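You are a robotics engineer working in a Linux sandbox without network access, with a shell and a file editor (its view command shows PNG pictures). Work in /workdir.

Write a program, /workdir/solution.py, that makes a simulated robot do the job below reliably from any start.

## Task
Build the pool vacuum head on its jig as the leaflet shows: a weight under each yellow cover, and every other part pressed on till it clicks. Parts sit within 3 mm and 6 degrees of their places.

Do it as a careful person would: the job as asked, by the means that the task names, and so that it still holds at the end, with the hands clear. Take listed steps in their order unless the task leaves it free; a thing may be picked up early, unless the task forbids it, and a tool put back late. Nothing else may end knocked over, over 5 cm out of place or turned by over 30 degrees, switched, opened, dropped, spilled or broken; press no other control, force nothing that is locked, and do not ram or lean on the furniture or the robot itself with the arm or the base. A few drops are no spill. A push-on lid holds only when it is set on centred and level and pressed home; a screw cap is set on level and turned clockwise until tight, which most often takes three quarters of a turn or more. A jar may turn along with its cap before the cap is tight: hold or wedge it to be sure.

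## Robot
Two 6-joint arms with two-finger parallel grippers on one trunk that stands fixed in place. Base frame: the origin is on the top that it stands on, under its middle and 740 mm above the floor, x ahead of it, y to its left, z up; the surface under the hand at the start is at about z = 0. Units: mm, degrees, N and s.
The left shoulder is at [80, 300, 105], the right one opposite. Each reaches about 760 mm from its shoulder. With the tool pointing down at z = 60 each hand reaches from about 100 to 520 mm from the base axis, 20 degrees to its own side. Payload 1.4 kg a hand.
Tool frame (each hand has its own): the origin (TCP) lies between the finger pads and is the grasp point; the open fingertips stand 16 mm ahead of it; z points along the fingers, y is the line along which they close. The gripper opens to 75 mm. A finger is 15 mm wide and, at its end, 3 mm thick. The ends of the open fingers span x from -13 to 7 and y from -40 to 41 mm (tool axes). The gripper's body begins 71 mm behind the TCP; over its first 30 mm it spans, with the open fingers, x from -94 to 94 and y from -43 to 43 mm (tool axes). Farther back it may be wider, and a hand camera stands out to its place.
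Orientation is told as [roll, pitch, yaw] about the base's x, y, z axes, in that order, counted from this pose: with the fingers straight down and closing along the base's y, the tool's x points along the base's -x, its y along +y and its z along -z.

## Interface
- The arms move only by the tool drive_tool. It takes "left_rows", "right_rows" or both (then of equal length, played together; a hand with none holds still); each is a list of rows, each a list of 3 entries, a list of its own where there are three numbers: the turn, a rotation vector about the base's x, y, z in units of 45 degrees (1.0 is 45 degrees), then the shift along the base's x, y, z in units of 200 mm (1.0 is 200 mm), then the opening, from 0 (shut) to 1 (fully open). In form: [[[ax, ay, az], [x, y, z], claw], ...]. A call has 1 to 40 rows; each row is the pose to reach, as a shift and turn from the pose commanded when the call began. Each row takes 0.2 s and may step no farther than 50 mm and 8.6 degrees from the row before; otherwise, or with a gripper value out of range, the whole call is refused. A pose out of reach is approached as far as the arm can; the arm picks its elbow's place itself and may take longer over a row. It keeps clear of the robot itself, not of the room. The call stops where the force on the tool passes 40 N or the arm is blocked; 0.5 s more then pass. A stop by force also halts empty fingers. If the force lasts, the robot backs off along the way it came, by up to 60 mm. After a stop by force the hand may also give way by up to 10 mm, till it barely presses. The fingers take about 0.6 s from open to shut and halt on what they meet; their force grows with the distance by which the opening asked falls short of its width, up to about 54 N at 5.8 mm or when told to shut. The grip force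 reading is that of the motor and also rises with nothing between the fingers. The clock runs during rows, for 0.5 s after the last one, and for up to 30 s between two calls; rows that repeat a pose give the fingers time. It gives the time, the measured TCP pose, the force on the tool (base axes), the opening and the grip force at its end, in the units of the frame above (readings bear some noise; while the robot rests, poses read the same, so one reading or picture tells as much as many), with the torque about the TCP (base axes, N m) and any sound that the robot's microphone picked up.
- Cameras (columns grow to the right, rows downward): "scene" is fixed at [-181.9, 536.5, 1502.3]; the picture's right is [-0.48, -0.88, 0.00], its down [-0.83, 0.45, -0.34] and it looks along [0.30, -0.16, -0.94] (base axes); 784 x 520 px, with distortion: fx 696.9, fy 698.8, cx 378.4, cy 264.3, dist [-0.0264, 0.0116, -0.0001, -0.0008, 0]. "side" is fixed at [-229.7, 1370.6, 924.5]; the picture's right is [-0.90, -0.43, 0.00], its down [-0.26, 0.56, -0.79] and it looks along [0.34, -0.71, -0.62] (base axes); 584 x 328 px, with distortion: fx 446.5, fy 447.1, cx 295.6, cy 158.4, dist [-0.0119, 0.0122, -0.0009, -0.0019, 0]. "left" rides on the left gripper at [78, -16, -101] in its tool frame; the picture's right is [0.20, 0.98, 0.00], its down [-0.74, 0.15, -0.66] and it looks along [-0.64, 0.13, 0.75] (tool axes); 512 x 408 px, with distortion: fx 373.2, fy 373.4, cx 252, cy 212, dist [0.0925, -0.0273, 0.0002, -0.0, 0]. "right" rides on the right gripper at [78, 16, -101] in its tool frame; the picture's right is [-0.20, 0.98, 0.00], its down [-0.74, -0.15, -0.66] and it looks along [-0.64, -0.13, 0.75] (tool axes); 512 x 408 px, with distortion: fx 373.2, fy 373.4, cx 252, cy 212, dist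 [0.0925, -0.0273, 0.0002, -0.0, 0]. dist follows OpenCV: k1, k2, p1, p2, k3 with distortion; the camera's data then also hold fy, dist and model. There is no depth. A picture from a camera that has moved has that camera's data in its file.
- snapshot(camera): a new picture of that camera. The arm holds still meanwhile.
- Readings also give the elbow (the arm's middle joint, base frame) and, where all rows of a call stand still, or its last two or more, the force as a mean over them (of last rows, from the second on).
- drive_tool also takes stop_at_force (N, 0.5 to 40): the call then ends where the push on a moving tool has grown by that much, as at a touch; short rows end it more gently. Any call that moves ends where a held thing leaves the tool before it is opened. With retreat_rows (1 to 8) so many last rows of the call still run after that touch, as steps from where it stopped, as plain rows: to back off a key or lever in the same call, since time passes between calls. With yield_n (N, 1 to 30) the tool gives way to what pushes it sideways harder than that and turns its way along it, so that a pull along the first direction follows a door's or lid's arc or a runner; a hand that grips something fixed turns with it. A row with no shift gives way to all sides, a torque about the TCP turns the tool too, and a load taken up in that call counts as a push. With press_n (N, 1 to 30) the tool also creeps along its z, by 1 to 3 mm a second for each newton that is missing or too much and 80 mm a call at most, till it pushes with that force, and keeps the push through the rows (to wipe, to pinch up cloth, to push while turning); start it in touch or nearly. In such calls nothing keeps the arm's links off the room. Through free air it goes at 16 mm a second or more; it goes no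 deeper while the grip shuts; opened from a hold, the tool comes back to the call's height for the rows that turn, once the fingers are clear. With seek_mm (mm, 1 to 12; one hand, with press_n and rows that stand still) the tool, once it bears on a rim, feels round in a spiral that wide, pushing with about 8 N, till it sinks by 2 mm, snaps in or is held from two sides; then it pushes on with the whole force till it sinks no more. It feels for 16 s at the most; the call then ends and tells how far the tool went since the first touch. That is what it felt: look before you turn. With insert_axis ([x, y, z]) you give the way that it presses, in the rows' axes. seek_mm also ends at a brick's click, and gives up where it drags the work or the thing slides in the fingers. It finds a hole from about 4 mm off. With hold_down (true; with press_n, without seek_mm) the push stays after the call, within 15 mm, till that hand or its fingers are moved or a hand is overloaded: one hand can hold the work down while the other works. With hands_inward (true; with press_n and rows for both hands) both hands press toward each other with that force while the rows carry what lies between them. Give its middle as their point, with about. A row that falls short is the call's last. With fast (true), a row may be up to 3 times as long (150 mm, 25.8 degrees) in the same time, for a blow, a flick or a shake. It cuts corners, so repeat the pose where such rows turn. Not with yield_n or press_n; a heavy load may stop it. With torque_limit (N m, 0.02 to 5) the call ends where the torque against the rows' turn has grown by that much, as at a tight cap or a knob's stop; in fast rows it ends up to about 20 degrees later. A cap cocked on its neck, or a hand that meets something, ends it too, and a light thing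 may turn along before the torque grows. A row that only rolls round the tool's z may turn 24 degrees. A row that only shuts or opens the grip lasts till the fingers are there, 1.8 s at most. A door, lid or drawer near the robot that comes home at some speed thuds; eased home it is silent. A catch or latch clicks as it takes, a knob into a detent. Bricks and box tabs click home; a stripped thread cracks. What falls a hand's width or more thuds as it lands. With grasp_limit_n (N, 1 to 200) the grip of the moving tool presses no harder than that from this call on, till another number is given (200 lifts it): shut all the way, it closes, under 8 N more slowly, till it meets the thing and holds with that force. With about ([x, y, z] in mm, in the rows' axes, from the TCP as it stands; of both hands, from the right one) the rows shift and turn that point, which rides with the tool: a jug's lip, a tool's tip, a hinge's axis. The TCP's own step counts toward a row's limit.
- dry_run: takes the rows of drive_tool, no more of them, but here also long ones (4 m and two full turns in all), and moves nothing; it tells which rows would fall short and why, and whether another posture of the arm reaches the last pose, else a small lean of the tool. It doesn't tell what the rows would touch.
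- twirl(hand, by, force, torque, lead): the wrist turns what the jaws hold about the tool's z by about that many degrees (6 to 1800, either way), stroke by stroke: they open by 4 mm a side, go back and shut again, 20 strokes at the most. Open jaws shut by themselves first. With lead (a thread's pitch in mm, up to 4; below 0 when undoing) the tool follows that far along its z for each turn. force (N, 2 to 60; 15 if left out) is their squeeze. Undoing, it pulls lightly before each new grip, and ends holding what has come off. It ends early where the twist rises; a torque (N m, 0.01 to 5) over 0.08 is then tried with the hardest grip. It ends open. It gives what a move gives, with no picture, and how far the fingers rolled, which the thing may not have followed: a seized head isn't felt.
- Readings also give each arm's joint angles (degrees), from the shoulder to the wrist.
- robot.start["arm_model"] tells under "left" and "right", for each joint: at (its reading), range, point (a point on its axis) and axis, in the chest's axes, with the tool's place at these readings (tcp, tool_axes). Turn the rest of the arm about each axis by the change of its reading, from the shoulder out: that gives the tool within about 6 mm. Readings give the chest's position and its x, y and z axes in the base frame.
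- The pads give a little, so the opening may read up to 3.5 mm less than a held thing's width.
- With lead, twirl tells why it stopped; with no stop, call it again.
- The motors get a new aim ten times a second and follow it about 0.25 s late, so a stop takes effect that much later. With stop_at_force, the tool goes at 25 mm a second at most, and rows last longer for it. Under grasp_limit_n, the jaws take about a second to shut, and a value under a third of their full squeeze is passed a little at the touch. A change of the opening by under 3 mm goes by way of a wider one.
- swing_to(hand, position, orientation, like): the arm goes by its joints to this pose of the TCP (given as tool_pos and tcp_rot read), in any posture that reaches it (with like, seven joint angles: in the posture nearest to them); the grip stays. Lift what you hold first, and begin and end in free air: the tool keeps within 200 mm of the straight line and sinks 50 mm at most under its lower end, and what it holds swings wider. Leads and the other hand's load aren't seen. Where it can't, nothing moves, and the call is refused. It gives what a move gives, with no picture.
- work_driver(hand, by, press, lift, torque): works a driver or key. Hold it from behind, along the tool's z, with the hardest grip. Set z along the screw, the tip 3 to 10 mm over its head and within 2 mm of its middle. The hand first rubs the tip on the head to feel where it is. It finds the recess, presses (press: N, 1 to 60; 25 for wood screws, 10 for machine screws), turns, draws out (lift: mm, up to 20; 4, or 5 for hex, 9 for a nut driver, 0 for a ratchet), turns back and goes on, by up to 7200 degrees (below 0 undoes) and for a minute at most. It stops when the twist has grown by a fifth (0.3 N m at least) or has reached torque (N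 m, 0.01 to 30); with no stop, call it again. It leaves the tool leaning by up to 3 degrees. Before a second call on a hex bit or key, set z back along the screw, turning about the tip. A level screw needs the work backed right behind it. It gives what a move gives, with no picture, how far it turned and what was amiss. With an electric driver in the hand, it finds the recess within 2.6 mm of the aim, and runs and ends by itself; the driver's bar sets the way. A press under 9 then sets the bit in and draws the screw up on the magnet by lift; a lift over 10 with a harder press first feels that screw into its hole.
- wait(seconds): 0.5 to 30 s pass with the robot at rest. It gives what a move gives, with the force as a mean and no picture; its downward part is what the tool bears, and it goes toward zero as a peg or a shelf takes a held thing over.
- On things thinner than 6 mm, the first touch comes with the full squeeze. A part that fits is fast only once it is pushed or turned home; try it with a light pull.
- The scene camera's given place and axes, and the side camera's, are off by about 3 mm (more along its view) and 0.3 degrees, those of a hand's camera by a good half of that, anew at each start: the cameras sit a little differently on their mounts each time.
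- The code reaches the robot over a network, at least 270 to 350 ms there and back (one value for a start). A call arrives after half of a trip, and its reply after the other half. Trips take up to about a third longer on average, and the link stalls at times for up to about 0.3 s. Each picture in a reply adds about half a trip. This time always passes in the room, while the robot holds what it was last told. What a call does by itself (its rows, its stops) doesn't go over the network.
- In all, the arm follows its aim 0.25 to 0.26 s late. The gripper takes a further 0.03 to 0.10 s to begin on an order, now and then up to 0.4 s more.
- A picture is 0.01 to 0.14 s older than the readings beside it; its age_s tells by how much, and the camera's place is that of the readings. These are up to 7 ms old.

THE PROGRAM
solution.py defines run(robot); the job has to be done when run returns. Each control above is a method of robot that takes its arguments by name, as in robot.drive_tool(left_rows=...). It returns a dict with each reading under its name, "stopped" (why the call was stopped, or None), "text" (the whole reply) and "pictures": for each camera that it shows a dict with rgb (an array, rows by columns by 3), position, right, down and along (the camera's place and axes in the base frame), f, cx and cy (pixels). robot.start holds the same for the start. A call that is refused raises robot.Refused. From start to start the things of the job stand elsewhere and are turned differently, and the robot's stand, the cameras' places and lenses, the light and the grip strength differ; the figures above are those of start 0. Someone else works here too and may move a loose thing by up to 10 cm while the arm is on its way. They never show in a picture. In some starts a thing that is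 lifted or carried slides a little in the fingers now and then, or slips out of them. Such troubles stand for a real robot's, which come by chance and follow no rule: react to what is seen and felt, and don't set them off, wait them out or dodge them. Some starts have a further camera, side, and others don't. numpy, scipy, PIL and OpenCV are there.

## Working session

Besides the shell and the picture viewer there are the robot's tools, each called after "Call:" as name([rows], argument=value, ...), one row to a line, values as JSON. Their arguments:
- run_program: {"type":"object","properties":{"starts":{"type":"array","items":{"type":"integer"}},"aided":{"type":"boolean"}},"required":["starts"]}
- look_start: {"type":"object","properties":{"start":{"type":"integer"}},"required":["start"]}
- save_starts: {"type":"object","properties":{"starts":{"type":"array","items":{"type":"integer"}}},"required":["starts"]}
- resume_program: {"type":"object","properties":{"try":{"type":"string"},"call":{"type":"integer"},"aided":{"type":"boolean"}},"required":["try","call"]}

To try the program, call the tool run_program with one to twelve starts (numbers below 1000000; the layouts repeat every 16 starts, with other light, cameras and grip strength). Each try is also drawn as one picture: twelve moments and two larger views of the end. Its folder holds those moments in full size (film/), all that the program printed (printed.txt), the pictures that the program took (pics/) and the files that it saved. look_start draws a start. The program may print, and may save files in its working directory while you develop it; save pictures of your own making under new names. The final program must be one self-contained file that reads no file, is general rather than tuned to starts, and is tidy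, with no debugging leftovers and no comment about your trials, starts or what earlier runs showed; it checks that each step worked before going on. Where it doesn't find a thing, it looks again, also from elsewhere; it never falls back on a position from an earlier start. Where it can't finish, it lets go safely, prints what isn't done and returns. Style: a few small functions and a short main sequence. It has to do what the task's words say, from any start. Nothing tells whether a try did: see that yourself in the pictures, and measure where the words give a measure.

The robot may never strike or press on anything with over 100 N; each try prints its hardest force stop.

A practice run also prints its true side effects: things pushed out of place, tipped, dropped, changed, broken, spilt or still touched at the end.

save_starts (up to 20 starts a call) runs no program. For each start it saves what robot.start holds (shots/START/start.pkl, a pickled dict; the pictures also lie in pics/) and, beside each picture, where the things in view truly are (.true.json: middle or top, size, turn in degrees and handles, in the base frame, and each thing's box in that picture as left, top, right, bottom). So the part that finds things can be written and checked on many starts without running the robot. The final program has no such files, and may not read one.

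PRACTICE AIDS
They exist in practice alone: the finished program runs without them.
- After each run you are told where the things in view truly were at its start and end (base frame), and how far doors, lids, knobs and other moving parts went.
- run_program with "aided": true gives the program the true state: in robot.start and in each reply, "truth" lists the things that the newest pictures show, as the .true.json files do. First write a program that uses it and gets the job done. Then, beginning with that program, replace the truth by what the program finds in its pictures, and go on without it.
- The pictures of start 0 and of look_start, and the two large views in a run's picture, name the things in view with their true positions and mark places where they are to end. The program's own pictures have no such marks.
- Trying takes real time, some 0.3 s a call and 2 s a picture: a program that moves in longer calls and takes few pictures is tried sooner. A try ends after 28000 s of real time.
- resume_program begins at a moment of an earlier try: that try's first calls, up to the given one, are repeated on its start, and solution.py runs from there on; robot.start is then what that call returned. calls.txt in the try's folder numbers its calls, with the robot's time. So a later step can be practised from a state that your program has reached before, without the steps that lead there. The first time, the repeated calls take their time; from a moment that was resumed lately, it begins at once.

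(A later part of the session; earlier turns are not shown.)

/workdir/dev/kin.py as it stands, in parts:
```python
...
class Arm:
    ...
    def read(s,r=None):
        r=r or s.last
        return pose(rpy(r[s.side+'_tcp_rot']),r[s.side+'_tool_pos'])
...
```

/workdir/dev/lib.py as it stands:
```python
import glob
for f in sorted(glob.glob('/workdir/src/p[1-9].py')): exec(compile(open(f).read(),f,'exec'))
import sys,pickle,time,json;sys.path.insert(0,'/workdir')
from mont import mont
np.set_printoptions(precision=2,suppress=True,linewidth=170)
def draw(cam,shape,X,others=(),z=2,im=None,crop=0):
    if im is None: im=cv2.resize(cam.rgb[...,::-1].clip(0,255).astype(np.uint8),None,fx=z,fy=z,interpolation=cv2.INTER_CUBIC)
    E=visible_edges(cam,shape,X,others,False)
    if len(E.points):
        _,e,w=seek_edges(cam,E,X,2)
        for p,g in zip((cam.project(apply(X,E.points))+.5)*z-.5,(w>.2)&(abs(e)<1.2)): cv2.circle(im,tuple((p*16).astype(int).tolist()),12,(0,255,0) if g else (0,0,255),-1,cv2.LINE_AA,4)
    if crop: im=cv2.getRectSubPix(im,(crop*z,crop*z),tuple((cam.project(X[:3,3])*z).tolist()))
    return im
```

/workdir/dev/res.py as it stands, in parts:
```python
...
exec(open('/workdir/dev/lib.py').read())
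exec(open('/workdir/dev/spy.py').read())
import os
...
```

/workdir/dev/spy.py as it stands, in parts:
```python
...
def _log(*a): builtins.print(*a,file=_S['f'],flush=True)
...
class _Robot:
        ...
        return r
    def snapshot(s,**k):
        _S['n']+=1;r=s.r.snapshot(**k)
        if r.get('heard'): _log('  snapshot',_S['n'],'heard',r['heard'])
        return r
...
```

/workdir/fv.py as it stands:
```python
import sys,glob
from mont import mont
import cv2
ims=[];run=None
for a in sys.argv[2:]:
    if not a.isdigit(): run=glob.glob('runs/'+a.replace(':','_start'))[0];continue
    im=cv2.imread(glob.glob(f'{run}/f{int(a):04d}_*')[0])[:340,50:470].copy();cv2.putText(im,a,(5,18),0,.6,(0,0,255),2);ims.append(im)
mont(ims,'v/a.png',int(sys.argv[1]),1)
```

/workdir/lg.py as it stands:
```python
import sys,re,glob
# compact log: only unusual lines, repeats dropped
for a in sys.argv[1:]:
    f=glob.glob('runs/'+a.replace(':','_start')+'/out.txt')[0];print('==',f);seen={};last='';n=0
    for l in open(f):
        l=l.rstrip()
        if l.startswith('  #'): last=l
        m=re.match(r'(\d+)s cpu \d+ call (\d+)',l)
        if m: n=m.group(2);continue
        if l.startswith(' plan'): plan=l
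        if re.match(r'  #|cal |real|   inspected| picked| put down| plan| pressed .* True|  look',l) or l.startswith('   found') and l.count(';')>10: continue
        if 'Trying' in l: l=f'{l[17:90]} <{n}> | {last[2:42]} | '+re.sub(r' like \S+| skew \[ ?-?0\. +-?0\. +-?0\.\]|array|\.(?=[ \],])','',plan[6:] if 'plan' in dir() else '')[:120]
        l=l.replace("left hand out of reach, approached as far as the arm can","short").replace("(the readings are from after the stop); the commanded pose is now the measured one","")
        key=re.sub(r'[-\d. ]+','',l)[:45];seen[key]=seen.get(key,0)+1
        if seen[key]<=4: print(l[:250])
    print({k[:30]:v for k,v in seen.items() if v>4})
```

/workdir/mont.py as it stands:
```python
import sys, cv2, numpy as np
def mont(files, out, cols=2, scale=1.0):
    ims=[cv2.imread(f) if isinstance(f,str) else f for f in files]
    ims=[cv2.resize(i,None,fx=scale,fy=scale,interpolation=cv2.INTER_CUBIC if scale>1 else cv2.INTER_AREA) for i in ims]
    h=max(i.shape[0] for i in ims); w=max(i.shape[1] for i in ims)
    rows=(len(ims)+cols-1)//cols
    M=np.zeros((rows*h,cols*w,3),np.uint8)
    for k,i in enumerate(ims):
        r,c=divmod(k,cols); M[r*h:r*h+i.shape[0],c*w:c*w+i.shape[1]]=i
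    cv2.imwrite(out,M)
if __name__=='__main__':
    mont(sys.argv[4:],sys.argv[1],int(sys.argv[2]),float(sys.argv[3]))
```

Call:
run_program(starts=[49,67,60,61,55,56])

```text
start 49: the program ran to its end; ended at 2062 s after 833 calls; force stops 0; side effects: none; picture: runs/024_start49/film.png
truly, at the start (base frame, mm): steel weight middle [345.0, 104.0, 7.0], turned -78.0 degrees; steel weight middle [444.0, 87.0, 7.0], turned 134.0 degrees; steel weight middle [593.0, -37.0, 7.0], turned -98.0 degrees; steel weight middle [207.0, 47.0, 7.0], turned 53.0 degrees; vacuum wheel middle [625.0, 711.0, 18.0], turned 72.0 degrees; vacuum wheel middle [360.0, 683.0, 27.0], turned 105.0 degrees; vacuum wheel middle [490.0, 818.0, 18.0], turned -71.0 degrees; vacuum wheel middle [372.0, 584.0, 18.0], turned 158.0 degrees; vacuum wheel middle [213.0, 610.0, 18.0], turned -125.0 degrees; vacuum wheel middle [641.0, 647.0, 18.0], turned -1.0 degrees; vacuum wheel middle [391.0, 826.0, 18.0], turned 148.0 degrees; vacuum wheel middle [478.0, 477.0, 18.0], turned -104.0 degrees; weight cover middle [364.0, -46.0, 9.0], turned -28.0 degrees; weight cover middle [470.0, 190.0, 9.0], turned -93.0 degrees; weight cover middle [469.0, 317.0, 9.0], turned 167.0 degrees; weight cover middle [451.0, -43.0, 9.0], turned -91.0 degrees
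truly, at the end (base frame, mm): steel weight middle [314.0, 276.0, 32.0], turned -90.0 degrees; steel weight middle [315.0, 424.0, 32.0], turned 90.0 degrees; steel weight middle [314.0, 486.0, 32.0], turned -90.0 degrees; steel weight middle [314.0, 214.0, 32.0], turned 90.0 degrees; vacuum wheel middle [630.0, 708.0, 18.0], turned 78.0 degrees; vacuum wheel middle [372.0, 495.0, 34.0], turned 90.0 degrees; vacuum wheel middle [257.0, 300.0, 34.0], turned -89.0 degrees; vacuum wheel middle [373.0, 300.0, 34.0], turned 90.0 degrees; vacuum wheel middle [373.0, 205.0, 34.0], turned 90.0 degrees; vacuum wheel middle [256.0, 400.0, 34.0], turned 90.0 degrees; vacuum wheel middle [257.0, 205.0, 34.0], turned 90.0 degrees; vacuum wheel middle [372.0, 400.0, 34.0], turned -90.0 degrees; weight cover middle [315.0, 276.0, 34.0], turned -90.0 degrees; weight cover middle [314.0, 424.0, 34.0], turned -90.0 degrees; weight cover middle [315.0, 214.0, 34.0], turned -90.0 degrees; weight cover middle [314.0, 486.0, 34.0], turned -90.0 degrees
2062s Not fitted: 1 x wheel, 1 x hose cuff, 1 x handle

start 67: the program crashed; ended at 1256 s after 667 calls; force stops 0; side effects: none; picture: runs/024_start67/film.png
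truly, at the start (base frame, mm): steel weight middle [144.0, 62.0, 7.0], turned 140.0 degrees; steel weight middle [231.0, 28.0, 7.0], turned 143.0 degrees; steel weight middle [340.0, 94.0, 7.0], turned -140.0 degrees; steel weight middle [197.0, -76.0, 7.0], turned -18.0 degrees; vacuum wheel middle [348.0, 787.0, 18.0], turned -76.0 degrees; vacuum wheel middle [290.0, 573.0, 18.0], turned -45.0 degrees; vacuum wheel middle [141.0, 648.0, 18.0], turned 11.0 degrees; vacuum wheel middle [106.0, 513.0, 18.0], turned -78.0 degrees; vacuum wheel middle [109.0, 764.0, 18.0], turned 117.0 degrees; vacuum wheel middle [530.0, 562.0, 14.0], turned -114.0 degrees; vacuum wheel middle [416.0, 329.0, 18.0], turned -173.0 degrees; vacuum wheel middle [560.0, 738.0, 14.0], turned 163.0 degrees; weight cover middle [411.0, 228.0, 9.0], turned 101.0 degrees; weight cover middle [422.0, 97.0, 9.0], turned 158.0 degrees; weight cover middle [406.0, -74.0, 9.0], turned -135.0 degrees; weight cover middle [531.0, 45.0, 9.0], turned 100.0 degrees
truly, at the end (base frame, mm): steel weight middle [264.0, 487.0, 32.0], turned 90.0 degrees; steel weight middle [265.0, 277.0, 32.0], turned -90.0 degrees; steel weight middle [265.0, 215.0, 32.0], turned -90.0 degrees; steel weight middle [264.0, 425.0, 32.0], turned 90.0 degrees; vacuum wheel middle [348.0, 787.0, 18.0], turned -76.0 degrees; vacuum wheel middle [323.0, 300.0, 34.0], turned -89.0 degrees; vacuum wheel middle [323.0, 495.0, 34.0], turned -90.0 degrees; vacuum wheel middle [323.0, 400.0, 34.0], turned -90.0 degrees; vacuum wheel middle [207.0, 399.0, 34.0], turned 90.0 degrees; vacuum wheel middle [207.0, 205.0, 34.0], turned -90.0 degrees; vacuum wheel middle [207.0, 300.0, 34.0], turned 90.0 degrees; vacuum wheel middle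 [323.0, 205.0, 34.0], turned 91.0 degrees; weight cover middle [265.0, 214.0, 34.0], turned 90.0 degrees; weight cover middle [265.0, 276.0, 34.0], turned 90.0 degrees; weight cover middle [265.0, 424.0, 34.0], turned -90.0 degrees; weight cover middle [265.0, 486.0, 34.0], turned 90.0 degrees
Traceback (most recent call last):
  File "<string>", line 80, in run
  File "/workdir/src/p7.py", line 395, in run
    assemble(arm, bench)
    ~~~~~~~~^^^^^^^^^^^^
  File "/workdir/src/p7.py", line 380, in assemble
    advance(arm, bench)
    ~~~~~~~^^^^^^^^^^^^
  File "/workdir/src/p7.py", line 367, in advance
    move = pick(arm, bench, choose(arm, bench, kind, bench.plate @ seat))
  File "<string>", line 11, in g
  File "/workdir/src/p7.py", line 216, in pick
    move = prepare(arm, bench, move)
  File "/workdir/src/p7.py", line 207, in prepare
    if apart(move.tool, BASE) > 210 or arm.allowed([raised(q, 150), raised(q, HOVER), q]):
                                       ~~~~~~~~~~~^^^^^^^^^^^^^^^^^^^^^^^^^^^^^^^^^^^^^^^
  File "/workdir/src/p5.py", line 162, in allowed
    return f' {len(way)} (row' not in self.robot.dry_run(left_rows=self.rows(forward(way)))['text']
                                      ^^^^^^^^^^^^^^^^^^
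AttributeError: '_Robot' object has no attribute 'dry_run'

start 60: the program ran to its end; ended at 1358 s after 792 calls; force stops 0; side effects: none; picture: runs/024_start60/film.png
truly, at the start (base frame, mm): steel weight middle [133.0, 48.0, 7.0], turned -36.0 degrees; steel weight middle [277.0, 41.0, 7.0], turned 133.0 degrees; steel weight middle [404.0, 89.0, 7.0], turned -171.0 degrees; steel weight middle [273.0, 113.0, 7.0], turned 58.0 degrees; vacuum wheel middle [550.0, 719.0, 18.0], turned 36.0 degrees; vacuum wheel middle [145.0, 606.0, 18.0], turned -27.0 degrees; vacuum wheel middle [524.0, 649.0, 18.0], turned 79.0 degrees; vacuum wheel middle [439.0, 358.0, 18.0], turned -169.0 degrees; vacuum wheel middle [476.0, 823.0, 18.0], turned 134.0 degrees; vacuum wheel middle [228.0, 717.0, 27.0], turned -68.0 degrees; vacuum wheel middle [347.0, 575.0, 18.0], turned 142.0 degrees; vacuum wheel middle [274.0, 592.0, 18.0], turned 132.0 degrees; weight cover middle [487.0, -47.0, 9.0], turned -164.0 degrees; weight cover middle [423.0, 195.0, 9.0], turned -91.0 degrees; weight cover middle [246.0, -50.0, 9.0], turned 83.0 degrees; weight cover middle [408.0, -11.0, 9.0], turned -171.0 degrees
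truly, at the end (base frame, mm): steel weight middle [266.0, 486.0, 32.0], turned 90.0 degrees; steel weight middle [265.0, 277.0, 32.0], turned -90.0 degrees; steel weight middle [265.0, 215.0, 32.0], turned -90.0 degrees; steel weight middle [266.0, 425.0, 32.0], turned 90.0 degrees; vacuum wheel middle [207.0, 495.0, 34.0], turned 90.0 degrees; vacuum wheel middle [324.0, 205.0, 34.0], turned -90.0 degrees; vacuum wheel middle [207.0, 300.0, 34.0], turned 91.0 degrees; vacuum wheel middle [323.0, 495.0, 34.0], turned -90.0 degrees; vacuum wheel middle [207.0, 400.0, 34.0], turned 90.0 degrees; vacuum wheel middle [208.0, 205.0, 34.0], turned -90.0 degrees; vacuum wheel middle [323.0, 400.0, 34.0], turned 90.0 degrees; vacuum wheel middle [323.0, 300.0, 34.0], turned 90.0 degrees; weight cover middle [265.0, 486.0, 34.0], turned -90.0 degrees; weight cover middle [265.0, 424.0, 34.0], turned -90.0 degrees; weight cover middle [266.0, 214.0, 34.0], turned 90.0 degrees; weight cover middle [266.0, 276.0, 34.0], turned -90.0 degrees
1358s The vacuum head is built.

start 61: the program crashed; ended at 558 s after 281 calls; force stops 0; side effects: none; picture: runs/024_start61/film.png
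truly, at the start (base frame, mm): steel weight middle [432.0, 121.0, 7.0], turned -23.0 degrees; steel weight middle [162.0, -73.0, 7.0], turned -95.0 degrees; steel weight middle [271.0, 40.0, 7.0], turned 31.0 degrees; steel weight middle [476.0, -3.0, 7.0], turned 70.0 degrees; vacuum wheel middle [434.0, 457.0, 18.0], turned 65.0 degrees; vacuum wheel middle [120.0, 391.0, 18.0], turned -71.0 degrees; vacuum wheel middle [356.0, 577.0, 18.0], turned -21.0 degrees; vacuum wheel middle [164.0, 678.0, 18.0], turned 22.0 degrees; vacuum wheel middle [526.0, 575.0, 18.0], turned -75.0 degrees; vacuum wheel middle [263.0, 565.0, 19.0], turned 9.0 degrees; vacuum wheel middle [66.0, 492.0, 18.0], turned 46.0 degrees; vacuum wheel middle [318.0, 869.0, 18.0], turned 123.0 degrees; weight cover middle [422.0, 233.0, 9.0], turned -145.0 degrees; weight cover middle [420.0, -93.0, 9.0], turned 178.0 degrees; weight cover middle [177.0, 3.0, 9.0], turned 99.0 degrees; weight cover middle [355.0, 55.0, 9.0], turned 3.0 degrees
truly, at the end (base frame, mm): steel weight middle [264.0, 425.0, 32.0], turned 90.0 degrees; steel weight middle [264.0, 277.0, 32.0], turned -90.0 degrees; steel weight middle [265.0, 486.0, 32.0], turned 90.0 degrees; vacuum wheel middle [434.0, 457.0, 18.0], turned 65.0 degrees; vacuum wheel middle [120.0, 391.0, 18.0], turned -71.0 degrees; vacuum wheel middle [356.0, 577.0, 18.0], turned -21.0 degrees; vacuum wheel middle [164.0, 678.0, 18.0], turned 22.0 degrees; vacuum wheel middle [526.0, 575.0, 18.0], turned -75.0 degrees; vacuum wheel middle [263.0, 565.0, 19.0], turned 9.0 degrees; vacuum wheel middle [66.0, 492.0, 18.0], turned 46.0 degrees; vacuum wheel middle [318.0, 869.0, 18.0], turned 123.0 degrees; weight cover middle [265.0, 424.0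, 34.0], turned -89.0 degrees; weight cover middle [265.0, 486.0, 34.0], turned -90.0 degrees; weight cover middle [265.0, 214.0, 34.0], turned 90.0 degrees; weight cover middle [265.0, 276.0, 34.0], turned 90.0 degrees; hose cuff middle [416.0, 335.0, 34.0], turned -112.0 degrees
Traceback (most recent call last):
  File "<string>", line 80, in run
  File "/workdir/src/p7.py", line 395, in run
    assemble(arm, bench)
    ~~~~~~~~^^^^^^^^^^^^
  File "/workdir/src/p7.py", line 380, in assemble
    advance(arm, bench)
    ~~~~~~~^^^^^^^^^^^^
  File "/workdir/src/p7.py", line 367, in advance
    move = pick(arm, bench, choose(arm, bench, kind, bench.plate @ seat))
  File "<string>", line 11, in g
  File "/workdir/src/p7.py", line 216, in pick
    move = prepare(arm, bench, move)
  File "/workdir/src/p7.py", line 207, in prepare
    if apart(move.tool, BASE) > 210 or arm.allowed([raised(q, 150), raised(q, HOVER), q]):
                                       ~~~~~~~~~~~^^^^^^^^^^^^^^^^^^^^^^^^^^^^^^^^^^^^^^^
  File "/workdir/src/p5.py", line 162, in allowed
    return f' {len(way)} (row' not in self.robot.dry_run(left_rows=self.rows(forward(way)))['text']
                                      ^^^^^^^^^^^^^^^^^^
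AttributeError: '_Robot' object has no attribute 'dry_run'

start 55: the program crashed; ended at 438 s after 190 calls; force stops 0; side effects: none; picture: runs/024_start55/film.png
truly, at the start (base frame, mm): steel weight middle [232.0, 14.0, 7.0], turned -14.0 degrees; steel weight middle [356.0, -106.0, 7.0], turned -150.0 degrees; steel weight middle [342.0, 85.0, 7.0], turned -130.0 degrees; steel weight middle [447.0, 20.0, 7.0], turned -164.0 degrees; vacuum wheel middle [222.0, 782.0, 14.0], turned 40.0 degrees; vacuum wheel middle [421.0, 456.0, 18.0], turned 69.0 degrees; vacuum wheel middle [279.0, 829.0, 18.0], turned -124.0 degrees; vacuum wheel middle [99.0, 663.0, 18.0], turned 11.0 degrees; vacuum wheel middle [306.0, 581.0, 18.0], turned 3.0 degrees; vacuum wheel middle [82.0, 541.0, 18.0], turned -15.0 degrees; vacuum wheel middle [565.0, 621.0, 18.0], turned 85.0 degrees; vacuum wheel middle [153.0, 645.0, 18.0], turned -76.0 degrees; weight cover middle [420.0, 270.0, 9.0], turned -88.0 degrees; weight cover middle [420.0, 190.0, 9.0], turned -93.0 degrees; weight cover middle [467.0, -75.0, 9.0], turned 149.0 degrees; weight cover middle [79.0, 125.0, 9.0], turned 40.0 degrees
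truly, at the end (base frame, mm): steel weight middle [264.0, 276.0, 32.0], turned 90.0 degrees; steel weight middle [266.0, 486.0, 32.0], turned 90.0 degrees; steel weight middle [264.0, 214.0, 32.0], turned -90.0 degrees; steel weight middle [265.0, 424.0, 32.0], turned -90.0 degrees; vacuum wheel middle [400.0, 122.0, 18.0], turned 0.0 degrees; vacuum wheel middle [421.0, 456.0, 18.0], turned 69.0 degrees; vacuum wheel middle [279.0, 829.0, 18.0], turned -124.0 degrees; vacuum wheel middle [99.0, 663.0, 18.0], turned 11.0 degrees; vacuum wheel middle [306.0, 581.0, 18.0], turned 3.0 degrees; vacuum wheel middle [82.0, 541.0, 18.0], turned -15.0 degrees; vacuum wheel middle [565.0, 621.0, 18.0], turned 85.0 degrees; vacuum wheel middle [153.0, 645.0, 18.0], turned -76.0 degrees; weight cover middle [420.0, 270.0, 9.0], turned -88.0 degrees; weight cover middle [420.0, 190.0, 9.0], turned -93.0 degrees; weight cover middle [467.0, -75.0, 9.0], turned 149.0 degrees; weight cover middle [79.0, 125.0, 9.0], turned 40.0 degrees
Traceback (most recent call last):
  File "<string>", line 80, in run
  File "/workdir/src/p7.py", line 395, in run
    assemble(arm, bench)
    ~~~~~~~~^^^^^^^^^^^^
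  File "/workdir/src/p7.py", line 380, in assemble
    advance(arm, bench)
    ~~~~~~~^^^^^^^^^^^^
  File "/workdir/src/p7.py", line 367, in advance
    move = pick(arm, bench, choose(arm, bench, kind, bench.plate @ seat))
  File "<string>", line 11, in g
  File "/workdir/src/p7.py", line 216, in pick
    move = prepare(arm, bench, move)
  File "/workdir/src/p7.py", line 207, in prepare
    if apart(move.tool, BASE) > 210 or arm.allowed([raised(q, 150), raised(q, HOVER), q]):
                                       ~~~~~~~~~~~^^^^^^^^^^^^^^^^^^^^^^^^^^^^^^^^^^^^^^^
  File "/workdir/src/p5.py", line 162, in allowed
    return f' {len(way)} (row' not in self.robot.dry_run(left_rows=self.rows(forward(way)))['text']
                                      ^^^^^^^^^^^^^^^^^^
AttributeError: '_Robot' object has no attribute 'dry_run'

start 56: the program ran to its end; ended at 1618 s after 913 calls; force stops 0; side effects: none; picture: runs/024_start56/film.png
truly, at the start (base frame, mm): steel weight middle [378.0, -99.0, 7.0], turned 47.0 degrees; steel weight middle [129.0, -35.0, 7.0], turned -172.0 degrees; steel weight middle [188.0, 34.0, 7.0], turned 92.0 degrees; steel weight middle [470.0, -97.0, 7.0], turned 13.0 degrees; vacuum wheel middle [325.0, 800.0, 18.0], turned 140.0 degrees; vacuum wheel middle [585.0, 598.0, 18.0], turned 42.0 degrees; vacuum wheel middle [425.0, 805.0, 18.0], turned 119.0 degrees; vacuum wheel middle [214.0, 812.0, 18.0], turned -72.0 degrees; vacuum wheel middle [167.0, 730.0, 18.0], turned -142.0 degrees; vacuum wheel middle [252.0, 668.0, 27.0], turned 0.0 degrees; vacuum wheel middle [45.0, 614.0, 18.0], turned 66.0 degrees; vacuum wheel middle [522.0, 704.0, 18.0], turned -165.0 degrees; weight cover middle [422.0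, 296.0, 9.0], turned 94.0 degrees; weight cover middle [410.0, 110.0, 9.0], turned -112.0 degrees; weight cover middle [446.0, 24.0, 9.0], turned 180.0 degrees; weight cover middle [288.0, -52.0, 9.0], turned -24.0 degrees
truly, at the end (base frame, mm): steel weight middle [265.0, 277.0, 32.0], turned 90.0 degrees; steel weight middle [264.0, 425.0, 32.0], turned -90.0 degrees; steel weight middle [264.0, 215.0, 32.0], turned 90.0 degrees; steel weight middle [264.0, 486.0, 32.0], turned 90.0 degrees; vacuum wheel middle [323.0, 496.0, 34.0], turned 90.0 degrees; vacuum wheel middle [207.0, 496.0, 34.0], turned 90.0 degrees; vacuum wheel middle [207.0, 206.0, 34.0], turned 90.0 degrees; vacuum wheel middle [207.0, 301.0, 34.0], turned -90.0 degrees; vacuum wheel middle [323.0, 401.0, 34.0], turned 90.0 degrees; vacuum wheel middle [323.0, 301.0, 34.0], turned -91.0 degrees; vacuum wheel middle [323.0, 206.0, 34.0], turned -90.0 degrees; vacuum wheel middle [207.0, 401.0, 34.0], turned -90.0 degrees; weight cover middle [265.0, 277.0, 34.0], turned 90.0 degrees; weight cover middle [265.0, 425.0, 34.0], turned -90.0 degrees; weight cover middle [265.0, 487.0, 34.0], turned -90.0 degrees; weight cover middle [265.0, 215.0, 34.0], turned 90.0 degrees
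1618s The vacuum head is built.
```

```bash
cd /workdir; python - <<'E'
s=open('dev/spy.py').read()
s=s.replace("    def snapshot(s,**k):","""    def dry_run(s,**k):
        _S['n']+=1;r=s.r.dry_run(**k);_log('  dry',_S['n'],len(k['left_rows']),r['text'][:170]);return r
    def snapshot(s,**k):""")
open('dev/spy.py','w').write(s)
E
python lg.py 024:49 024:67 024:60 024:55 024:56 | cut -c1-230; grep -n "seated 15" runs/024_start49/out.txt | head -1
```

```text
== runs/024_start49/out.txt
  call 98 {'stopped': 'stopped in row 10 (left hand): the held thing left the tool; the commanded pose is now the measured one'} F [-5.7, 0.5, -2.7] at [429.0, 276.9, 100.4]
the weight slipped out. <86> | #92 m_wei 0.80/5 [ 0.1 -0.3  0.1] [ 0.2  | weight at [445  84   7] cost 3 w 28 q [ 35  40  75  66  90 -94] stop None
   found cov [485 237   9] 1.06; cov [466 327   9] 1.02; wei [448 183   7] 1.00;
the fingers missed the wheel. <606> | #611 m_whe 0.73/5 [ 2.4  1.7 -0.1] [-1.3 | wheel at [620 706  18] cost 91 w 38 skew [  0  -0 -32] q [-40  65  44  17  80  18] stop (([208, 617,  15]), ([0 , 0.9, 0
   found whe [624 706  19] 0.88;
no way to take a wheel to its seat. <750> | #737 held (0.73 0.72) 0.73/2 [-0.3 -0.   | wheel at [626 705  17] cost inf w 14 q [-39  73  17  94  87 128] stop None
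no way to take a wheel to its seat. <753> | #737 held (0.73 0.72) 0.73/2 [-0.3 -0.   | wheel at [626 705  17] cost inf w 14 q [-39  73  17  94  87 128] stop None
no way to take a wheel to its seat. <756> | #737 held (0.73 0.72) 0.73/2 [-0.3 -0.   | wheel at [626 705  17] cost inf w 14 q [-39  73  17  94  87 128] stop None
no way to take a wheel to its seat. <759> | #737 held (0.73 0.72) 0.73/2 [-0.3 -0.   | wheel at [626 705  17] cost inf w 14 q [-39  73  17  94  87 128] stop None
!! Not fitted: 1 x wheel, 1 x hose cuff, 1 x handle
{'nowaytotakeawheeltoitsseat<>|#': 28}
== runs/024_start67/out.txt
   found whe [536 757  15] 0.98;
the wheel lies otherwise than it seemed. <23> | #39 m_whe 0.70/9 [-14.6  28.7   1.8] [-1 | wheel at [533 763  13] cost 98 w 38 skew [  0   0 -16] q [-40  60  52  20 113  35] stop (([ 80, 589,  19]), ([0, 0, 1]))
   found whe [514 794  15] 0.96;
  call 351 {} F [-3.8, 0.1, 26.0] at [256.7, 477.6, 46.0]
 pressed cover False [ 1.9 -0.5  0.1] lead [-0.4  0.8  0.3] lags 0.2 -0.6 -0.0 -0.2 0.3 1.4 2.7 3.9 W 4.9 6.1 6.9 6.6 7.6
  call 661 {'heard': 'pop'} F [0.4, 1.0, 8.5] at [210.6, 397.2, 58.5]
the wheel does not sit in its seat. <622> | #638 seat (0.82 0.81) 0.82/2 [-0. -0.  0 | wheel at [101 763  19] cost 4 w 14 q [-89  39  71  61  68 -65] stop None
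Traceback (most recent call last):
  File "<string>", line 80, in run
  File "/workdir/src/p7.py", line 395, in run
    assemble(arm, bench)
    ~~~~~~~~^^^^^^^^^^^^
  File "/workdir/src/p7.py", line 380, in assemble
    advance(arm, bench)
    ~~~~~~~^^^^^^^^^^^^
  File "/workdir/src/p7.py", line 367, in advance
    move = pick(arm, bench, choose(arm, bench, kind, bench.plate @ seat))
  File "<string>", line 11, in g
  File "/workdir/src/p7.py", line 216, in pick
    move = prepare(arm, bench, move)
  File "/workdir/src/p7.py", line 207, in prepare
    if apart(move.tool, BASE) > 210 or arm.allowed([raised(q, 150), raised(q, HOVER), q]):
                                       ~~~~~~~~~~~^^^^^^^^^^^^^^^^^^^^^^^^^^^^^^^^^^^^^^^
  File "/workdir/src/p5.py", line 162, in allowed
    return f' {len(way)} (row' not in self.robot.dry_run(left_rows=self.rows(forward(way)))['text']
                                      ^^^^^^^^^^^^^^^^^^
AttributeError: '_Robot' object has no attribute 'dry_run'

{}
== runs/024_start60/out.txt
  call 102 {'stopped': 'stopped in row 8 (left hand): the held thing left the tool; the commanded pose is now the measured one'} F [-3.6, 1.1, -1.4] at [321.9, 271.1, 103.2]
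the weight slipped out. <90> | #97 m_wei 0.65/5 [-0.6 -0.1  0.2] [-0.1  | weight at [270 115   7] cost 2 w 28 q [ 40  15 111  54  90  10] stop None
   found wei [278  79   7] 1.03;
!! The vacuum head is built.
{}
== runs/024_start55/out.txt
Traceback (most recent call last):
  File "<string>", line 80, in run
  File "/workdir/src/p7.py", line 395, in run
    assemble(arm, bench)
    ~~~~~~~~^^^^^^^^^^^^
  File "/workdir/src/p7.py", line 380, in assemble
    advance(arm, bench)
    ~~~~~~~^^^^^^^^^^^^
  File "/workdir/src/p7.py", line 367, in advance
    move = pick(arm, bench, choose(arm, bench, kind, bench.plate @ seat))
  File "<string>", line 11, in g
  File "/workdir/src/p7.py", line 216, in pick
    move = prepare(arm, bench, move)
  File "/workdir/src/p7.py", line 207, in prepare
    if apart(move.tool, BASE) > 210 or arm.allowed([raised(q, 150), raised(q, HOVER), q]):
                                       ~~~~~~~~~~~^^^^^^^^^^^^^^^^^^^^^^^^^^^^^^^^^^^^^^^
  File "/workdir/src/p5.py", line 162, in allowed
    return f' {len(way)} (row' not in self.robot.dry_run(left_rows=self.rows(forward(way)))['text']
                                      ^^^^^^^^^^^^^^^^^^
AttributeError: '_Robot' object has no attribute 'dry_run'

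{}
== runs/024_start56/out.txt
  call 35 {'stopped': 'stopped in row 4 (left hand): the held thing left the tool; the commanded pose is now the measured one'} F [-0.3, 1.3, -0.9] at [114.9, -50.0, 68.4]
the weight slipped out. <23> | #30 m_wei 0.80/5 [ 0.3  0.1 -0.4] [-0.4  | weight at [147 -28   7] cost 1 w 28 q [75 28 94 59 90  3] stop None
   found wei [145 -28   7] 0.81;
  call 157 {'stopped': 'stopped in row 10 (left hand): the held thing left the tool; the commanded pose is now the measured one'} F [-9.9, 2.8, -6.0] at [474.4, 121.3, 193.2]
the weight slipped out. <141> | #148 m_wei 0.77/5 [-1.5 -2.1  2.7] [-0.1 | weight at [487 -88   7] cost 15 w 28 q [ 40  65  28  65  78 -28] stop None
   found wei [439 -94   7] 1.11; cov [489  81   9] 1.05;
 pressed handle False [-1.1  2.5 11. ] lead [1.7 0.2 1. ] lags 0.8 0.4 -0.6 -0.1 0.5 0.4 1.6 2.9 W 0.6 0.6 0.6 0.9 2.3 3.3 4.5
 pressed handle False [-0.5  2.6 10.7] lead [ 2.  -0.8  0.8] lags 0.1 -0.4 0.3 0.2 -0.5 0.3 1.3 2.6 3.7 W 1.1 1.0 0.7 1.9 3.4 4.2
 pressed handle False [-0.4  2.3 11.5] lead [2.1 0.  0.6] lags 0.0 -0.2 0.4 0.5 0.7 0.5 1.7 3.2 W 0.5 0.5 0.2 1.4 2.7 3.8 5.0
the handle does not go home. <775> | #833 seat (0.74 0.73) 0.74/2 [ 0. -0. -0 | handle at [360 576  66] cost 15 w 28 q [-55  20  87  68  76 110] stop None
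!! The vacuum head is built.
{}
183:1430s cpu 434 call 696 survey [0, 0, 0, 0, 0] seated 15
```

```bash
cd /workdir; grep -n "" runs/024_start49/out.txt | sed -n 150,200p | cut -c1-220; sed -n 606,622p runs/024_start49/calls.txt | cut -c1-200
```

```text
150:  #573 m_whe 0.79/4 [ 0.8 -3.  -1.2] [-3.   1.   2.7]
151:   inspected wheel [620. 706.  18.] q [-39.  25.  81.  25.  78. 109.]
152: plan handle at [514. 611.  67.] like 0.72 cost 34 w 28 skew [0. 0. 0.] q [-34.  35.  64.  41.  91.   2.] stop (array([275.,  24.,  68.]), array([0., 0., 1.]))
153:  #578 m_han 0.75/5 [-0.8  1.7  0.9] [-0.3  0.7 -0.3]
154: picked handle at [513. 612.  68.] like 0.72 cost 34 w 28 skew [0. 0. 0.] q [-34.  35.  64.  41.  91.   2.] stop (array([275.,  24.,  68.]), array([0., 0., 1.])) gap 28.4
155:  #589 held (0.77 0.79) 0.77/2 [ 0.4 -0.   0.1] [-0.2  0.  -0. ]
156: put down lags -1.2 -0.5 0.3 -0.0 1.0 0.1 1.4 2.6 1.6 0.1
157:  #606 m_han 0.77/12 [-0.7 -2.1 -0.3] [ 0.1 -0.1 -1.1]
158:   inspected handle [276.  22.  68.] q [  47.    4.   85.   83.   88. -113.]
159:1190s cpu 293 call 606 survey [0, 0, 0, 0, 0] seated 14
160: plan wheel at [620. 706.  18.] like 0.65 cost 91 w 38 skew [  0.  -0. -32.] q [-40.  65.  44.  17.  80.  18.] stop (array([208., 617.,  15.]), array([0. , 0.9, 0.5]))
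161:  #611 m_whe 0.73/5 [ 2.4  1.7 -0.1] [-1.3  0.6  0.1]
162: picked None gap 27.3
163:!! Trying again: the fingers missed the wheel.
164:   found whe [624 706  19] 0.88;
165:1248s cpu 340 call 618 survey [0, 0, 0, 0, 0] seated 14
166: plan wheel at [637. 641.  18.] like 0.73 cost 106 w 38 skew [ -0. -10.   8.] q [-32.  60.  48.  21.  79. -23.] stop (array([208., 617.,  19.]), array([0., 0., 1.]))
167:  #620 m_whe 0.91/4 [ 1.4 -1.7 -2.4] [-5.   1.6 -7.1]
168:   inspected wheel [626. 705.  17.] q [-47.  54.  58.  23.  62. 103.]
169: plan wheel at [637. 641.  18.] like 0.73 cost 106 w 38 skew [ -0. -10.   8.] q [-32.  60.  48.  21.  79. -23.] stop (array([208., 617.,  19.]), array([0., 0., 1.]))
170:  #627 m_whe 0.81/5 [0.8 4.1 0.8] [ 0.   1.  -0.3]
171:  #629 m_whe 0.80/5 [ 0.4  0.3 -0.7] [-0.1  0.5  0. ]
172: picked wheel at [639. 645.  18.] like 0.73 cost 106 w 38 skew [ -0. -10.   8.] q [-32.  60.  48.  21.  79. -23.] stop (array([208., 617.,  19.]), array([0., 0., 1.])) gap 37.2
173:  #637 held (0.50 0.70) 0.70/2 [-0.5  0.9  0.3] [-5.7  3.4 -2.1]
174: put down lags -0.1 -0.6 -0.1 0.7 0.7 0.9 1.4 0.8 2.1 0.9 0.1
175:1363s cpu 428 call 651 survey [0, 0, 0, 0, 0] seated 14
176: plan wheel at [209. 618.  20.] like 1.00 cost 2 w 14 skew [-0.  0.  0.] q [-58.  19. 101.  60.  90. -88.] stop None
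177:  #654 m_whe 0.78/4 [ 1.9 -2.5 -1.6] [-11.4  15.3 173.5]
178:  #659 m_whe 0.79/5 [-1.4 -0.2 -0.3] [-0.7  0.5 -0.3]
179: picked wheel at [209. 615.  18.] like 1.00 cost 4 w 14 skew [-0.  0.  0.] q [-55.  23.  97.  65.  94. -91.] stop None gap 13.0
180:  #666 seat (0.79 0.85) 0.79/2 [0.2 0.3 0.2] [-0.2  0.   0.1] 0.64/1 [ 0.7  0.  -0.3] [ 0.1 -0.1 -0. ]
181:  #670 seat (0.79 0.85) 0.79/2 [-0.  -0.   0.1] [-0.1  0.   0. ] 0.63/1 [ 0.4  1.2 -0.2] [ 0.2 -0.1  0.2]
182: pressed wheel True [ 0.7  0.8 -0.8] lead [-1.5  1.9 -0.7] lags 0.5 -0.1 0.9 0.9 0.2 0.4 0.3 0.3 0.3 0.4 -0.5 -0.1 0.6 -0.0 -0.2 -0.3 -0.5 -0.5 -0.7 0.2 -0.3*
183:1430s cpu 434 call 696 survey [0, 0, 0, 0, 0] seated 15
184: plan hose cuff at [447. 403.  33.] like 0.72 cost 20 w 38 skew [ 0. -0.  0.] q [-15.  29.  82.  59.  90.   0.] stop (array([174., 631.,  34.]), array([0., 0., 1.]))
185:  #698 m_hos 0.88/4 [1.7 0.  1.5] [ -0.   -0.1 115.4]
186:   inspected hose cuff [449. 403.  35.] q [-18.  19.  84.  68.  90.  89.]
187: plan hose cuff at [449. 403.  35.] like 0.72 cost 20 w 38 skew [ 0. -0.  0.] q [-15.  30.  81.  59.  89.  -4.] stop (array([174., 631.,  34.]), array([0., 0., 1.]))
188:  #700 m_hos 0.91/5 [ 1.1 -1.   0.1] [-0.  -0.1 -0.3]
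189:  #704 m_hos 0.90/5 [ 0.1 -0.1 -0.4] [-0.1  0.   0.1]
190: picked hose cuff at [450. 402.  35.] like 0.72 cost 20 w 38 skew [ 0. -0.  0.] q [-15.  30.  81.  59.  89.  -4.] stop (array([174., 631.,  34.]), array([0., 0., 1.])) gap 36.7
191:  #710 held (0.68 0.68) 0.68/2 [-0.2  0.  -0. ] [-0.  0.  0.]
192: put down lags 1.3 0.1 -0.1 -0.1 -0.1 0.9 1.9 0.8 -1.6
193:1533s cpu 496 call 722 survey [0, 0, 0, 0, 0] seated 15
194: plan hose cuff at [174. 630.  35.] like 1.00 cost 20 w 38 skew [0. 0. 0.] q [-71.  18.  97.  54.  90.  -1.] stop (array([ 66., 650.,  34.]), array([0., 0., 1.]))
195:  #724 m_hos 0.88/4 [-0.4 -0.3  0.5] [ 0.3  0.2 -1.6]
196:   inspected hose cuff [174. 630.  36.] q [-68.  23.  77.  81.  91.  -5.]
197: plan hose cuff at [174. 630.  36.] like 1.00 cost 20 w 38 skew [0. 0. 0.] q [-71.  18.  98.  54.  90.  -2.] stop (array([ 66., 650.,  34.]), array([0., 0., 1.]))
198:  #726 m_hos 0.85/5 [-0.2  0.1  0.1] [ 0.1 -0.1 -0.1]
199:  #731 m_hos 0.84/5 [ 0.1  0.1 -0. ] [-0.1 -0.   0.2]
200: picked hose cuff at [174. 630.  36.] like 1.00 cost 20 w 38 skew [0. 0. 0.] q [-71.  18.  98.  54.  90.  -3.] stop (array([ 66., 650.,  34.]), array([0., 0., 1.])) gap 36.4
606 1190.9 s snapshot
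607 1226.5 s drive_tool
608 1229.6 s drive_tool
609 1231.0 s drive_tool
610 1232.2 s drive_tool
611 1232.5 s snapshot
612 1234.5 s drive_tool
613 1236.0 s drive_tool
614 1238.8 s drive_tool
615 1240.3 s drive_tool
616 1242.0 s drive_tool
617 1248.4 s drive_tool
618 1248.7 s snapshot
619 1284.8 s drive_tool
620 1285.1 s snapshot
621 1320.7 s drive_tool
622 1322.0 s drive_tool
```

```bash
cd /workdir; cat dev/res.py dev/res_extra.py dev/res.txt; sed -n '/call 66[01]/,+12p' runs/024_start67/out.txt | cut -c1-200 | head -20; grep -B6 "call 661" runs/024_start67/out.txt | cut -c1-220; sed -n 652,667p runs/024_start67/calls.txt
```

```text
# resume from a dump: dev/res.txt holds "RUN CALL"
exec(open('/workdir/dev/lib.py').read())
exec(open('/workdir/dev/spy.py').read())
import os
def _run(robot):
    r,n=open('/workdir/dev/res.txt').read().split()[:2];here=os.getcwd();os.chdir('/workdir');H={};exec(open('dev/h.py').read(),H)
    d=H['dump_at'](r,int(n));first=H['callpic'](r,min(int(l.split()[0]) for l in open(f'runs/{r}/calls.txt') if 'snapshot' in l));os.chdir(here)
    arm=Arm(robot) if 'left_tcp_rot' in robot.start else None
    if arm is None:
        robot.start=robot.r.wait(seconds=.5);arm=Arm(robot)
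    vars(arm.calibration).update(d['cal']);arm.opening=min(75,arm.gap)
    b=Bench.__new__(Bench);b.plate=d['plate'];b.leaflet=(LEAFLET,d['leaflet'])
    b.fixtures=[(PLATE,b.plate),(JIG,b.plate),(RACK,d['boards'][0]),(NEST,d['boards'][1])]
    b.ground=Relief(b.fixtures);b.room=Relief([b.leaflet,(WALL,b.plate),(ROBOT,ORIGIN)],b.ground)
    P=lambda L:[Part(KINDS[k],X,l,X,m) for k,X,l,m in L]
    b.loose,b.seated,b.ghosts,b.shunned,b.first_picture=P(d['loose']),P(d['seated']),[],[],Camera(first)
    exec(open('/workdir/dev/res_extra.py').read(),globals(),dict(arm=arm,bench=b))
arm.catches=0;review(arm,bench);assemble(arm,bench);travel(arm,bench,LOOKOUTS[0])
019_start38 637
  call 661 {'heard': 'pop'} F [0.4, 1.0, 8.5] at [210.6, 397.2, 58.5]
!! Trying again: the wheel does not sit in its seat.
  #667 m_whe 0.64/4 [ 0.5 -1.2  0.1] [ 1.   0.2 -0.2]
   inspected wheel [200. 399.  33.] q [-31. -10. 121.  72.  88.  -6.]
1255s cpu 271 call 667 survey [0, 0, 0, 0, 0] seated 14
 plan wheel at [200. 399.  33.] like 1.00 cost 15 w 14 skew [ 0. -0.  0.] q [-21.  10. 117.  74.  99. -19.] stop None
 picked None gap 74.6
Traceback (most recent call last):
  File "<string>", line 80, in run
  File "/workdir/src/p7.py", line 395, in run
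    assemble(arm, bench)
    ~~~~~~~~^^^^^^^^^^^^
  File "/workdir/src/p7.py", line 380, in assemble
   inspected wheel [100. 763.  20.] q [-87.  33.  73.  67.  88.  86.]
652 1231.2 s drive_tool
653 1232.3 s drive_tool
654 1233.3 s drive_tool
655 1234.3 s drive_tool
656 1235.3 s drive_tool
657 1236.3 s drive_tool
658 1237.3 s drive_tool
659 1238.3 s drive_tool
660 1239.3 s drive_tool
661 1241.3 s drive_tool
662 1242.9 s drive_tool
663 1244.5 s drive_tool
664 1249.6 s drive_tool
665 1249.9 s snapshot
666 1255.0 s drive_tool
667 1255.3 s snapshot
```

```bash
cd /workdir; grep -n "han" runs/024_start56/out.txt | cut -c1-220 | tail -22; grep -n "seat (" runs/024_start56/out.txt | tail -10 | cut -c1-200
```

```text
1:   found wei [395 -91   7] 0.94; cov [436 303   9] 0.89; cov [462  31   9] 0.87; wei [203  41   7] 0.87; cov [304 -44   9] 0.85; hos [445 415  34] 0.64; wei [487 -88   7] 0.81; wei [147 -28   7] 0.80; cov [425 118   9]
3:  #23 m_han 0.76/12 [ 0.   3.2 -1.3] [-0.1  0.  17.4]
4:   inspected handle [360. 576.  66.] q [-43.  15.  71.  81.  90.  92.]
9:  call 35 {'stopped': 'stopped in row 4 (left hand): the held thing left the tool; the commanded pose is now the measured one'} F [-0.3, 1.3, -0.9] at [114.9, -50.0, 68.4]
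47:  call 157 {'stopped': 'stopped in row 10 (left hand): the held thing left the tool; the commanded pose is now the measured one'} F [-9.9, 2.8, -6.0] at [474.4, 121.3, 193.2]
187: plan handle at [360. 576.  66.] like 0.59 cost 15 w 28 skew [-0.  0.  0.] q [-55.  20.  87.  68.  76. 110.] stop None
188:  #777 m_han 0.70/5 [ 0.4 -2.8  0.4] [-0.6 -0.   0.1]
189:  #781 m_han 0.72/5 [ 0.6 -0.2  0.2] [ 0.1 -0.  -0.3]
190: picked handle at [361. 573.  67.] like 0.59 cost 15 w 28 skew [-0.  0.  0.] q [-54.  20.  87.  68.  75. 110.] stop None gap 28.7
193: pressed handle False [-1.1  2.5 11. ] lead [1.7 0.2 1. ] lags 0.8 0.4 -0.6 -0.1 0.5 0.4 1.6 2.9 W 0.6 0.6 0.6 0.9 2.3 3.3 4.5
196: pressed handle False [-0.5  2.6 10.7] lead [ 2.  -0.8  0.8] lags 0.1 -0.4 0.3 0.2 -0.5 0.3 1.3 2.6 3.7 W 1.1 1.0 0.7 1.9 3.4 4.2
199: pressed handle False [-0.4  2.3 11.5] lead [2.1 0.  0.6] lags 0.0 -0.2 0.4 0.5 0.7 0.5 1.7 3.2 W 0.5 0.5 0.2 1.4 2.7 3.8 5.0
200:!! Trying again: the handle does not go home.
203:  #869 m_han 0.72/12 [ 5.6  4.4 -1.5] [ -0.2   1.  170.7]
204:   inspected handle [368.  51.  67.] q [45. 13. 74. 80. 91. 98.]
206: plan handle at [368.  51.  67.] like 1.00 cost 15 w 28 skew [ 0. -0.  0.] q [ 26.  18.  90.  67.  75. 109.] stop None
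207:  #871 m_han 0.77/5 [-0.4  0.6  0.2] [ 0.2 -0.2 -0.4]
208:  #876 m_han 0.78/5 [-0.4 -0.9 -0.2] [ 0.  -0.1 -0.3]
209: picked handle at [367.  50.  67.] like 1.00 cost 14 w 28 skew [ 0. -0.  0.] q [ 27.  18.  90.  67.  75. 108.] stop None gap 28.4
212: pressed handle True [ 0.3  0.7 -0.9] lead [ 1.1 -1.1  0.2] lags 0.4 0.7 1.1 0.4 0.4 0.3 0.4 0.6 0.6 0.3 -0.2 -0.4 -0.3 -0.4 -0.3 -0.2 -0.4 0.2 0.3 1.0 1.6*
183:  #750 seat (0.85 0.86) 0.85/2 [-0.5  0.  -0.3] [-0.1  0.1 -0. ] 0.61/1 [ 0.6  1.2 -0.6] [-0.  -0.1  0.1]
184:  #754 seat (0.83 0.83) 0.83/2 [-0.   0.  -0.1] [-0.1  0.1 -0. ] 0.55/1 [ 0.7  0.6 -0.8] [ 0.  -0.3 -0.1]
191:  #789 seat (0.57 0.68) 0.68/2 [ 0.7 -0.5  1.6] [-0.4 -0.4 -1. ] 0.75/1 [0.9 0.5 1.4] [ 0.1 -0.4 -0.1]
192:  #792 seat (0.67 0.69) 0.67/2 [ 0.1 -0.   0. ] [-0.  -0.1 -0. ] 0.76/1 [0.7 0.3 1.2] [ 0.1 -0.3 -0.1]
194:  #810 seat (0.67 0.72) 0.67/2 [-0.2  0.1 -0. ] [-0.2  0.3  0.1] 0.75/1 [0.5 0.8 1.3] [ 0.1 -0.3  0.1]
195:  #813 seat (0.69 0.71) 0.69/2 [-0.1 -0.2 -0. ] [-0.2  0.1  0. ] 0.73/1 [0.8 0.3 1. ] [ 0.1 -0.3 -0. ]
197:  #831 seat (0.65 0.75) 0.75/2 [-0.5 -1.5  0.2] [-2.   0.7 -0.1] 0.73/1 [0.6 0.8 1.1] [ 0.1 -0.3  0.1]
198:  #833 seat (0.74 0.73) 0.74/2 [ 0. -0. -0.] [-0. -0. -0.] 0.72/1 [ 0.8 -0.   0.9] [ 0.1 -0.2 -0.1]
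210:  #884 seat (0.71 0.72) 0.71/2 [ 0.4 -0.1  0.3] [ 0.1 -0.2 -0.1] 0.74/1 [0.6 1.2 0.6] [0.  0.1 0.1]
211:  #887 seat (0.71 0.72) 0.71/2 [0.1 0.1 0.2] [ 0.  -0.1 -0. ] 0.74/1 [0.1 0.9 0.6] [0.  0.1 0. ]
```

```bash
cd /workdir; python fv.py 3 024:56 792 833 887; grep -c "pop" runs/01[89]*/out.txt runs/02[34]*/out.txt | grep -v ":0"; grep "REVIEW" runs/02[34]*/out.txt
```

```text
runs/018_start43/out.txt:4
runs/019_start37/out.txt:4
runs/019_start41/out.txt:2
runs/023_start44/out.txt:2
runs/023_start46/out.txt:2
runs/023_start48/out.txt:1
runs/024_start67/out.txt:1
```

View /workdir/v/a.png

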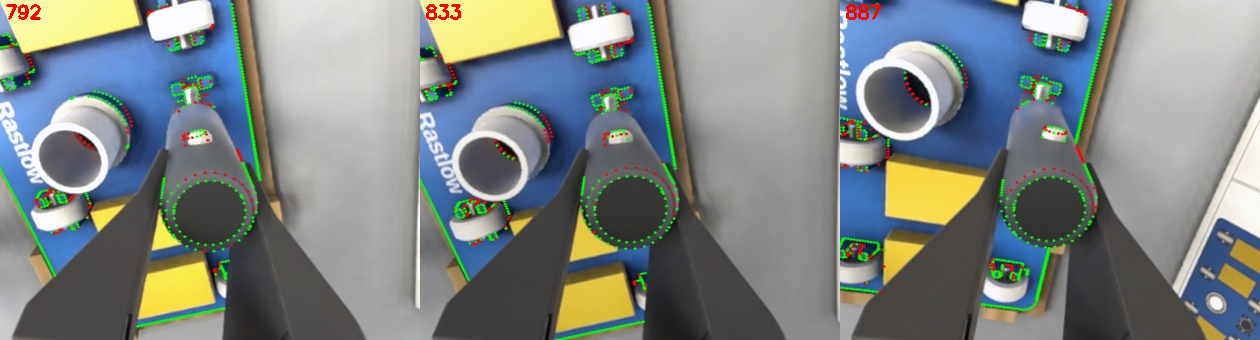

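```bash
cd /workdir; for r in 019_start37 023_start44 023_start46 023_start48; do echo == $r; grep -B1 -A1 "pop" runs/$r/out.txt | cut -c1-190; done
```

```text
== 019_start37
 pressed handle True [ 0.2  0.  -0.7] lead [-3.   0.   1.3] lags 0.3 1.3 0.7 0.2 0.7 0.8 0.5 -0.1 0.1 -0.6 -0.1 -0.0 -0.7 0.5 0.4 0.6 -0.1 1.3 -0.0 1.2 1.7*
  call 814 {'heard': 'pop'} F [-5.6, 1.9, -4.3] at [389.5, 347.6, 183.1]
  #814 check
--
  #827 m_han 0.62/5 [-0.   0.6  0.5] [ 0.1  0.1 -0.2]
  call 833 {'heard': 'pop'} F [-4.9, -1.5, -3.7] at [368.8, 343.2, 175.9]
 picked handle at [365. 349.  90.] like 1.00 cost 20 w 28 skew [0. 0. 0.] q [-29.   4. 104.  72.  69.  88.] stop None gap 28.1
--
 pressed handle True [-0.2  0.2 -3.1] lead [-3.2  0.5  1. ] lags -0.4 0.3 1.2 -0.4 -0.4 0.3 -0.1 -1.0 0.2 -0.5 -0.8 0.1 0.3 -0.4 0.4 0.3 0.1 1.0 1.1 1.0 0.6 0.9*
  call 863 {'heard': 'pop'} F [-1.8, -0.8, -3.3] at [377.2, 346.8, 175.8]
  #863 check
--
  #876 m_han 0.61/5 [-0.   0.8  0.1] [-0.4 -0.   0.1]
  call 881 {'heard': 'pop'} F [-4.3, 1.2, -2.8] at [380.5, 348.9, 181.5]
 picked handle at [370. 349.  91.] like 1.00 cost 25 w 28 skew [0. 0. 0.] q [  10.   -0.  108.   69.  110. -106.] stop None gap 28.4
== 023_start44
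 pressed wheel True [-1.2 -0.6  0.4] lead [ 0.1  1.6 -0.5] lags 0.0 -0.2 0.0 0.3 0.2 0.1 -0.0 -0.0 -0.3 0.2 -0.2 0.8 0.6 0.2 0.0 0.8 0.4 0.2 0.8 0.7 1.4 2.7 3.9 W
  call 588 {'heard': 'pop'} F [7.6, 0.0, 9.1] at [209.3, 298.7, 54.5]
!! Trying again: the wheel does not sit in its seat.
--
  #623 m_whe 0.70/5 [-0.   0.3 -0.6] [-0.4  0.   0.1]
  call 627 {'heard': 'pop'} F [-2.1, 0.5, -2.8] at [206.6, 298.1, 109.5]
 picked wheel at [206. 291.  40.] like 0.86 cost 25 w 14 skew [ 0. -0.  0.] q [  3.  -8. 128.  68.  90.   2.] stop None gap 12.8
== 023_start46
 pressed wheel True [-0.3 -0.  -2.6] lead [ 0.9  1.3 -0.5] lags 0.6 0.4 -0.3 -0.1 0.2 -0.1 -0.3 0.4 -0.4 -0.2 0.1 -0.6 -0.2 -0.1 -0.6 -0.2 -0.2 0.5 -0.2 -0.2 0.6 1.7 2.7 2.8 W
  call 531 {'heard': 'pop'} F [-2.7, 1.8, 1.5] at [310.2, 307.7, 59.8]
!! Trying again: the wheel does not sit in its seat.
--
  #543 m_whe 0.73/5 [-0.3  0.1  0.3] [ 0.4 -0.   0.1]
  call 548 {'heard': 'pop'} F [-1.6, -0.7, -1.7] at [326.9, 302.7, 89.1]
 picked wheel at [315. 300.  34.] like 1.00 cost 41 w 38 skew [  0.  -0. -16.] q [ -9.   2. 121.  56.  90.  65.] stop (array([275.,  24.,  19.]), array([0., 0., 1.])) gap 37.6
== 023_start48
 pressed wheel True [ 0.5 -0.1 -0.2] lead [-0.8  0.4  0.1] lags -0.3 0.3 0.4 0.4 0.3 0.2 0.2 -0.1 0.3 0.2 -0.0 -0.7 -0.6 0.2 -0.0 0.2 0.3 1.3 -0.2 0.6 0.3*
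  call 674 {'heard': 'pop'} F [0.4, -0.5, 4.6] at [207.5, 207.3, 59.0]
1293s cpu 240 call 678 survey [0, 0, 0, 0, 0] seated 13
```

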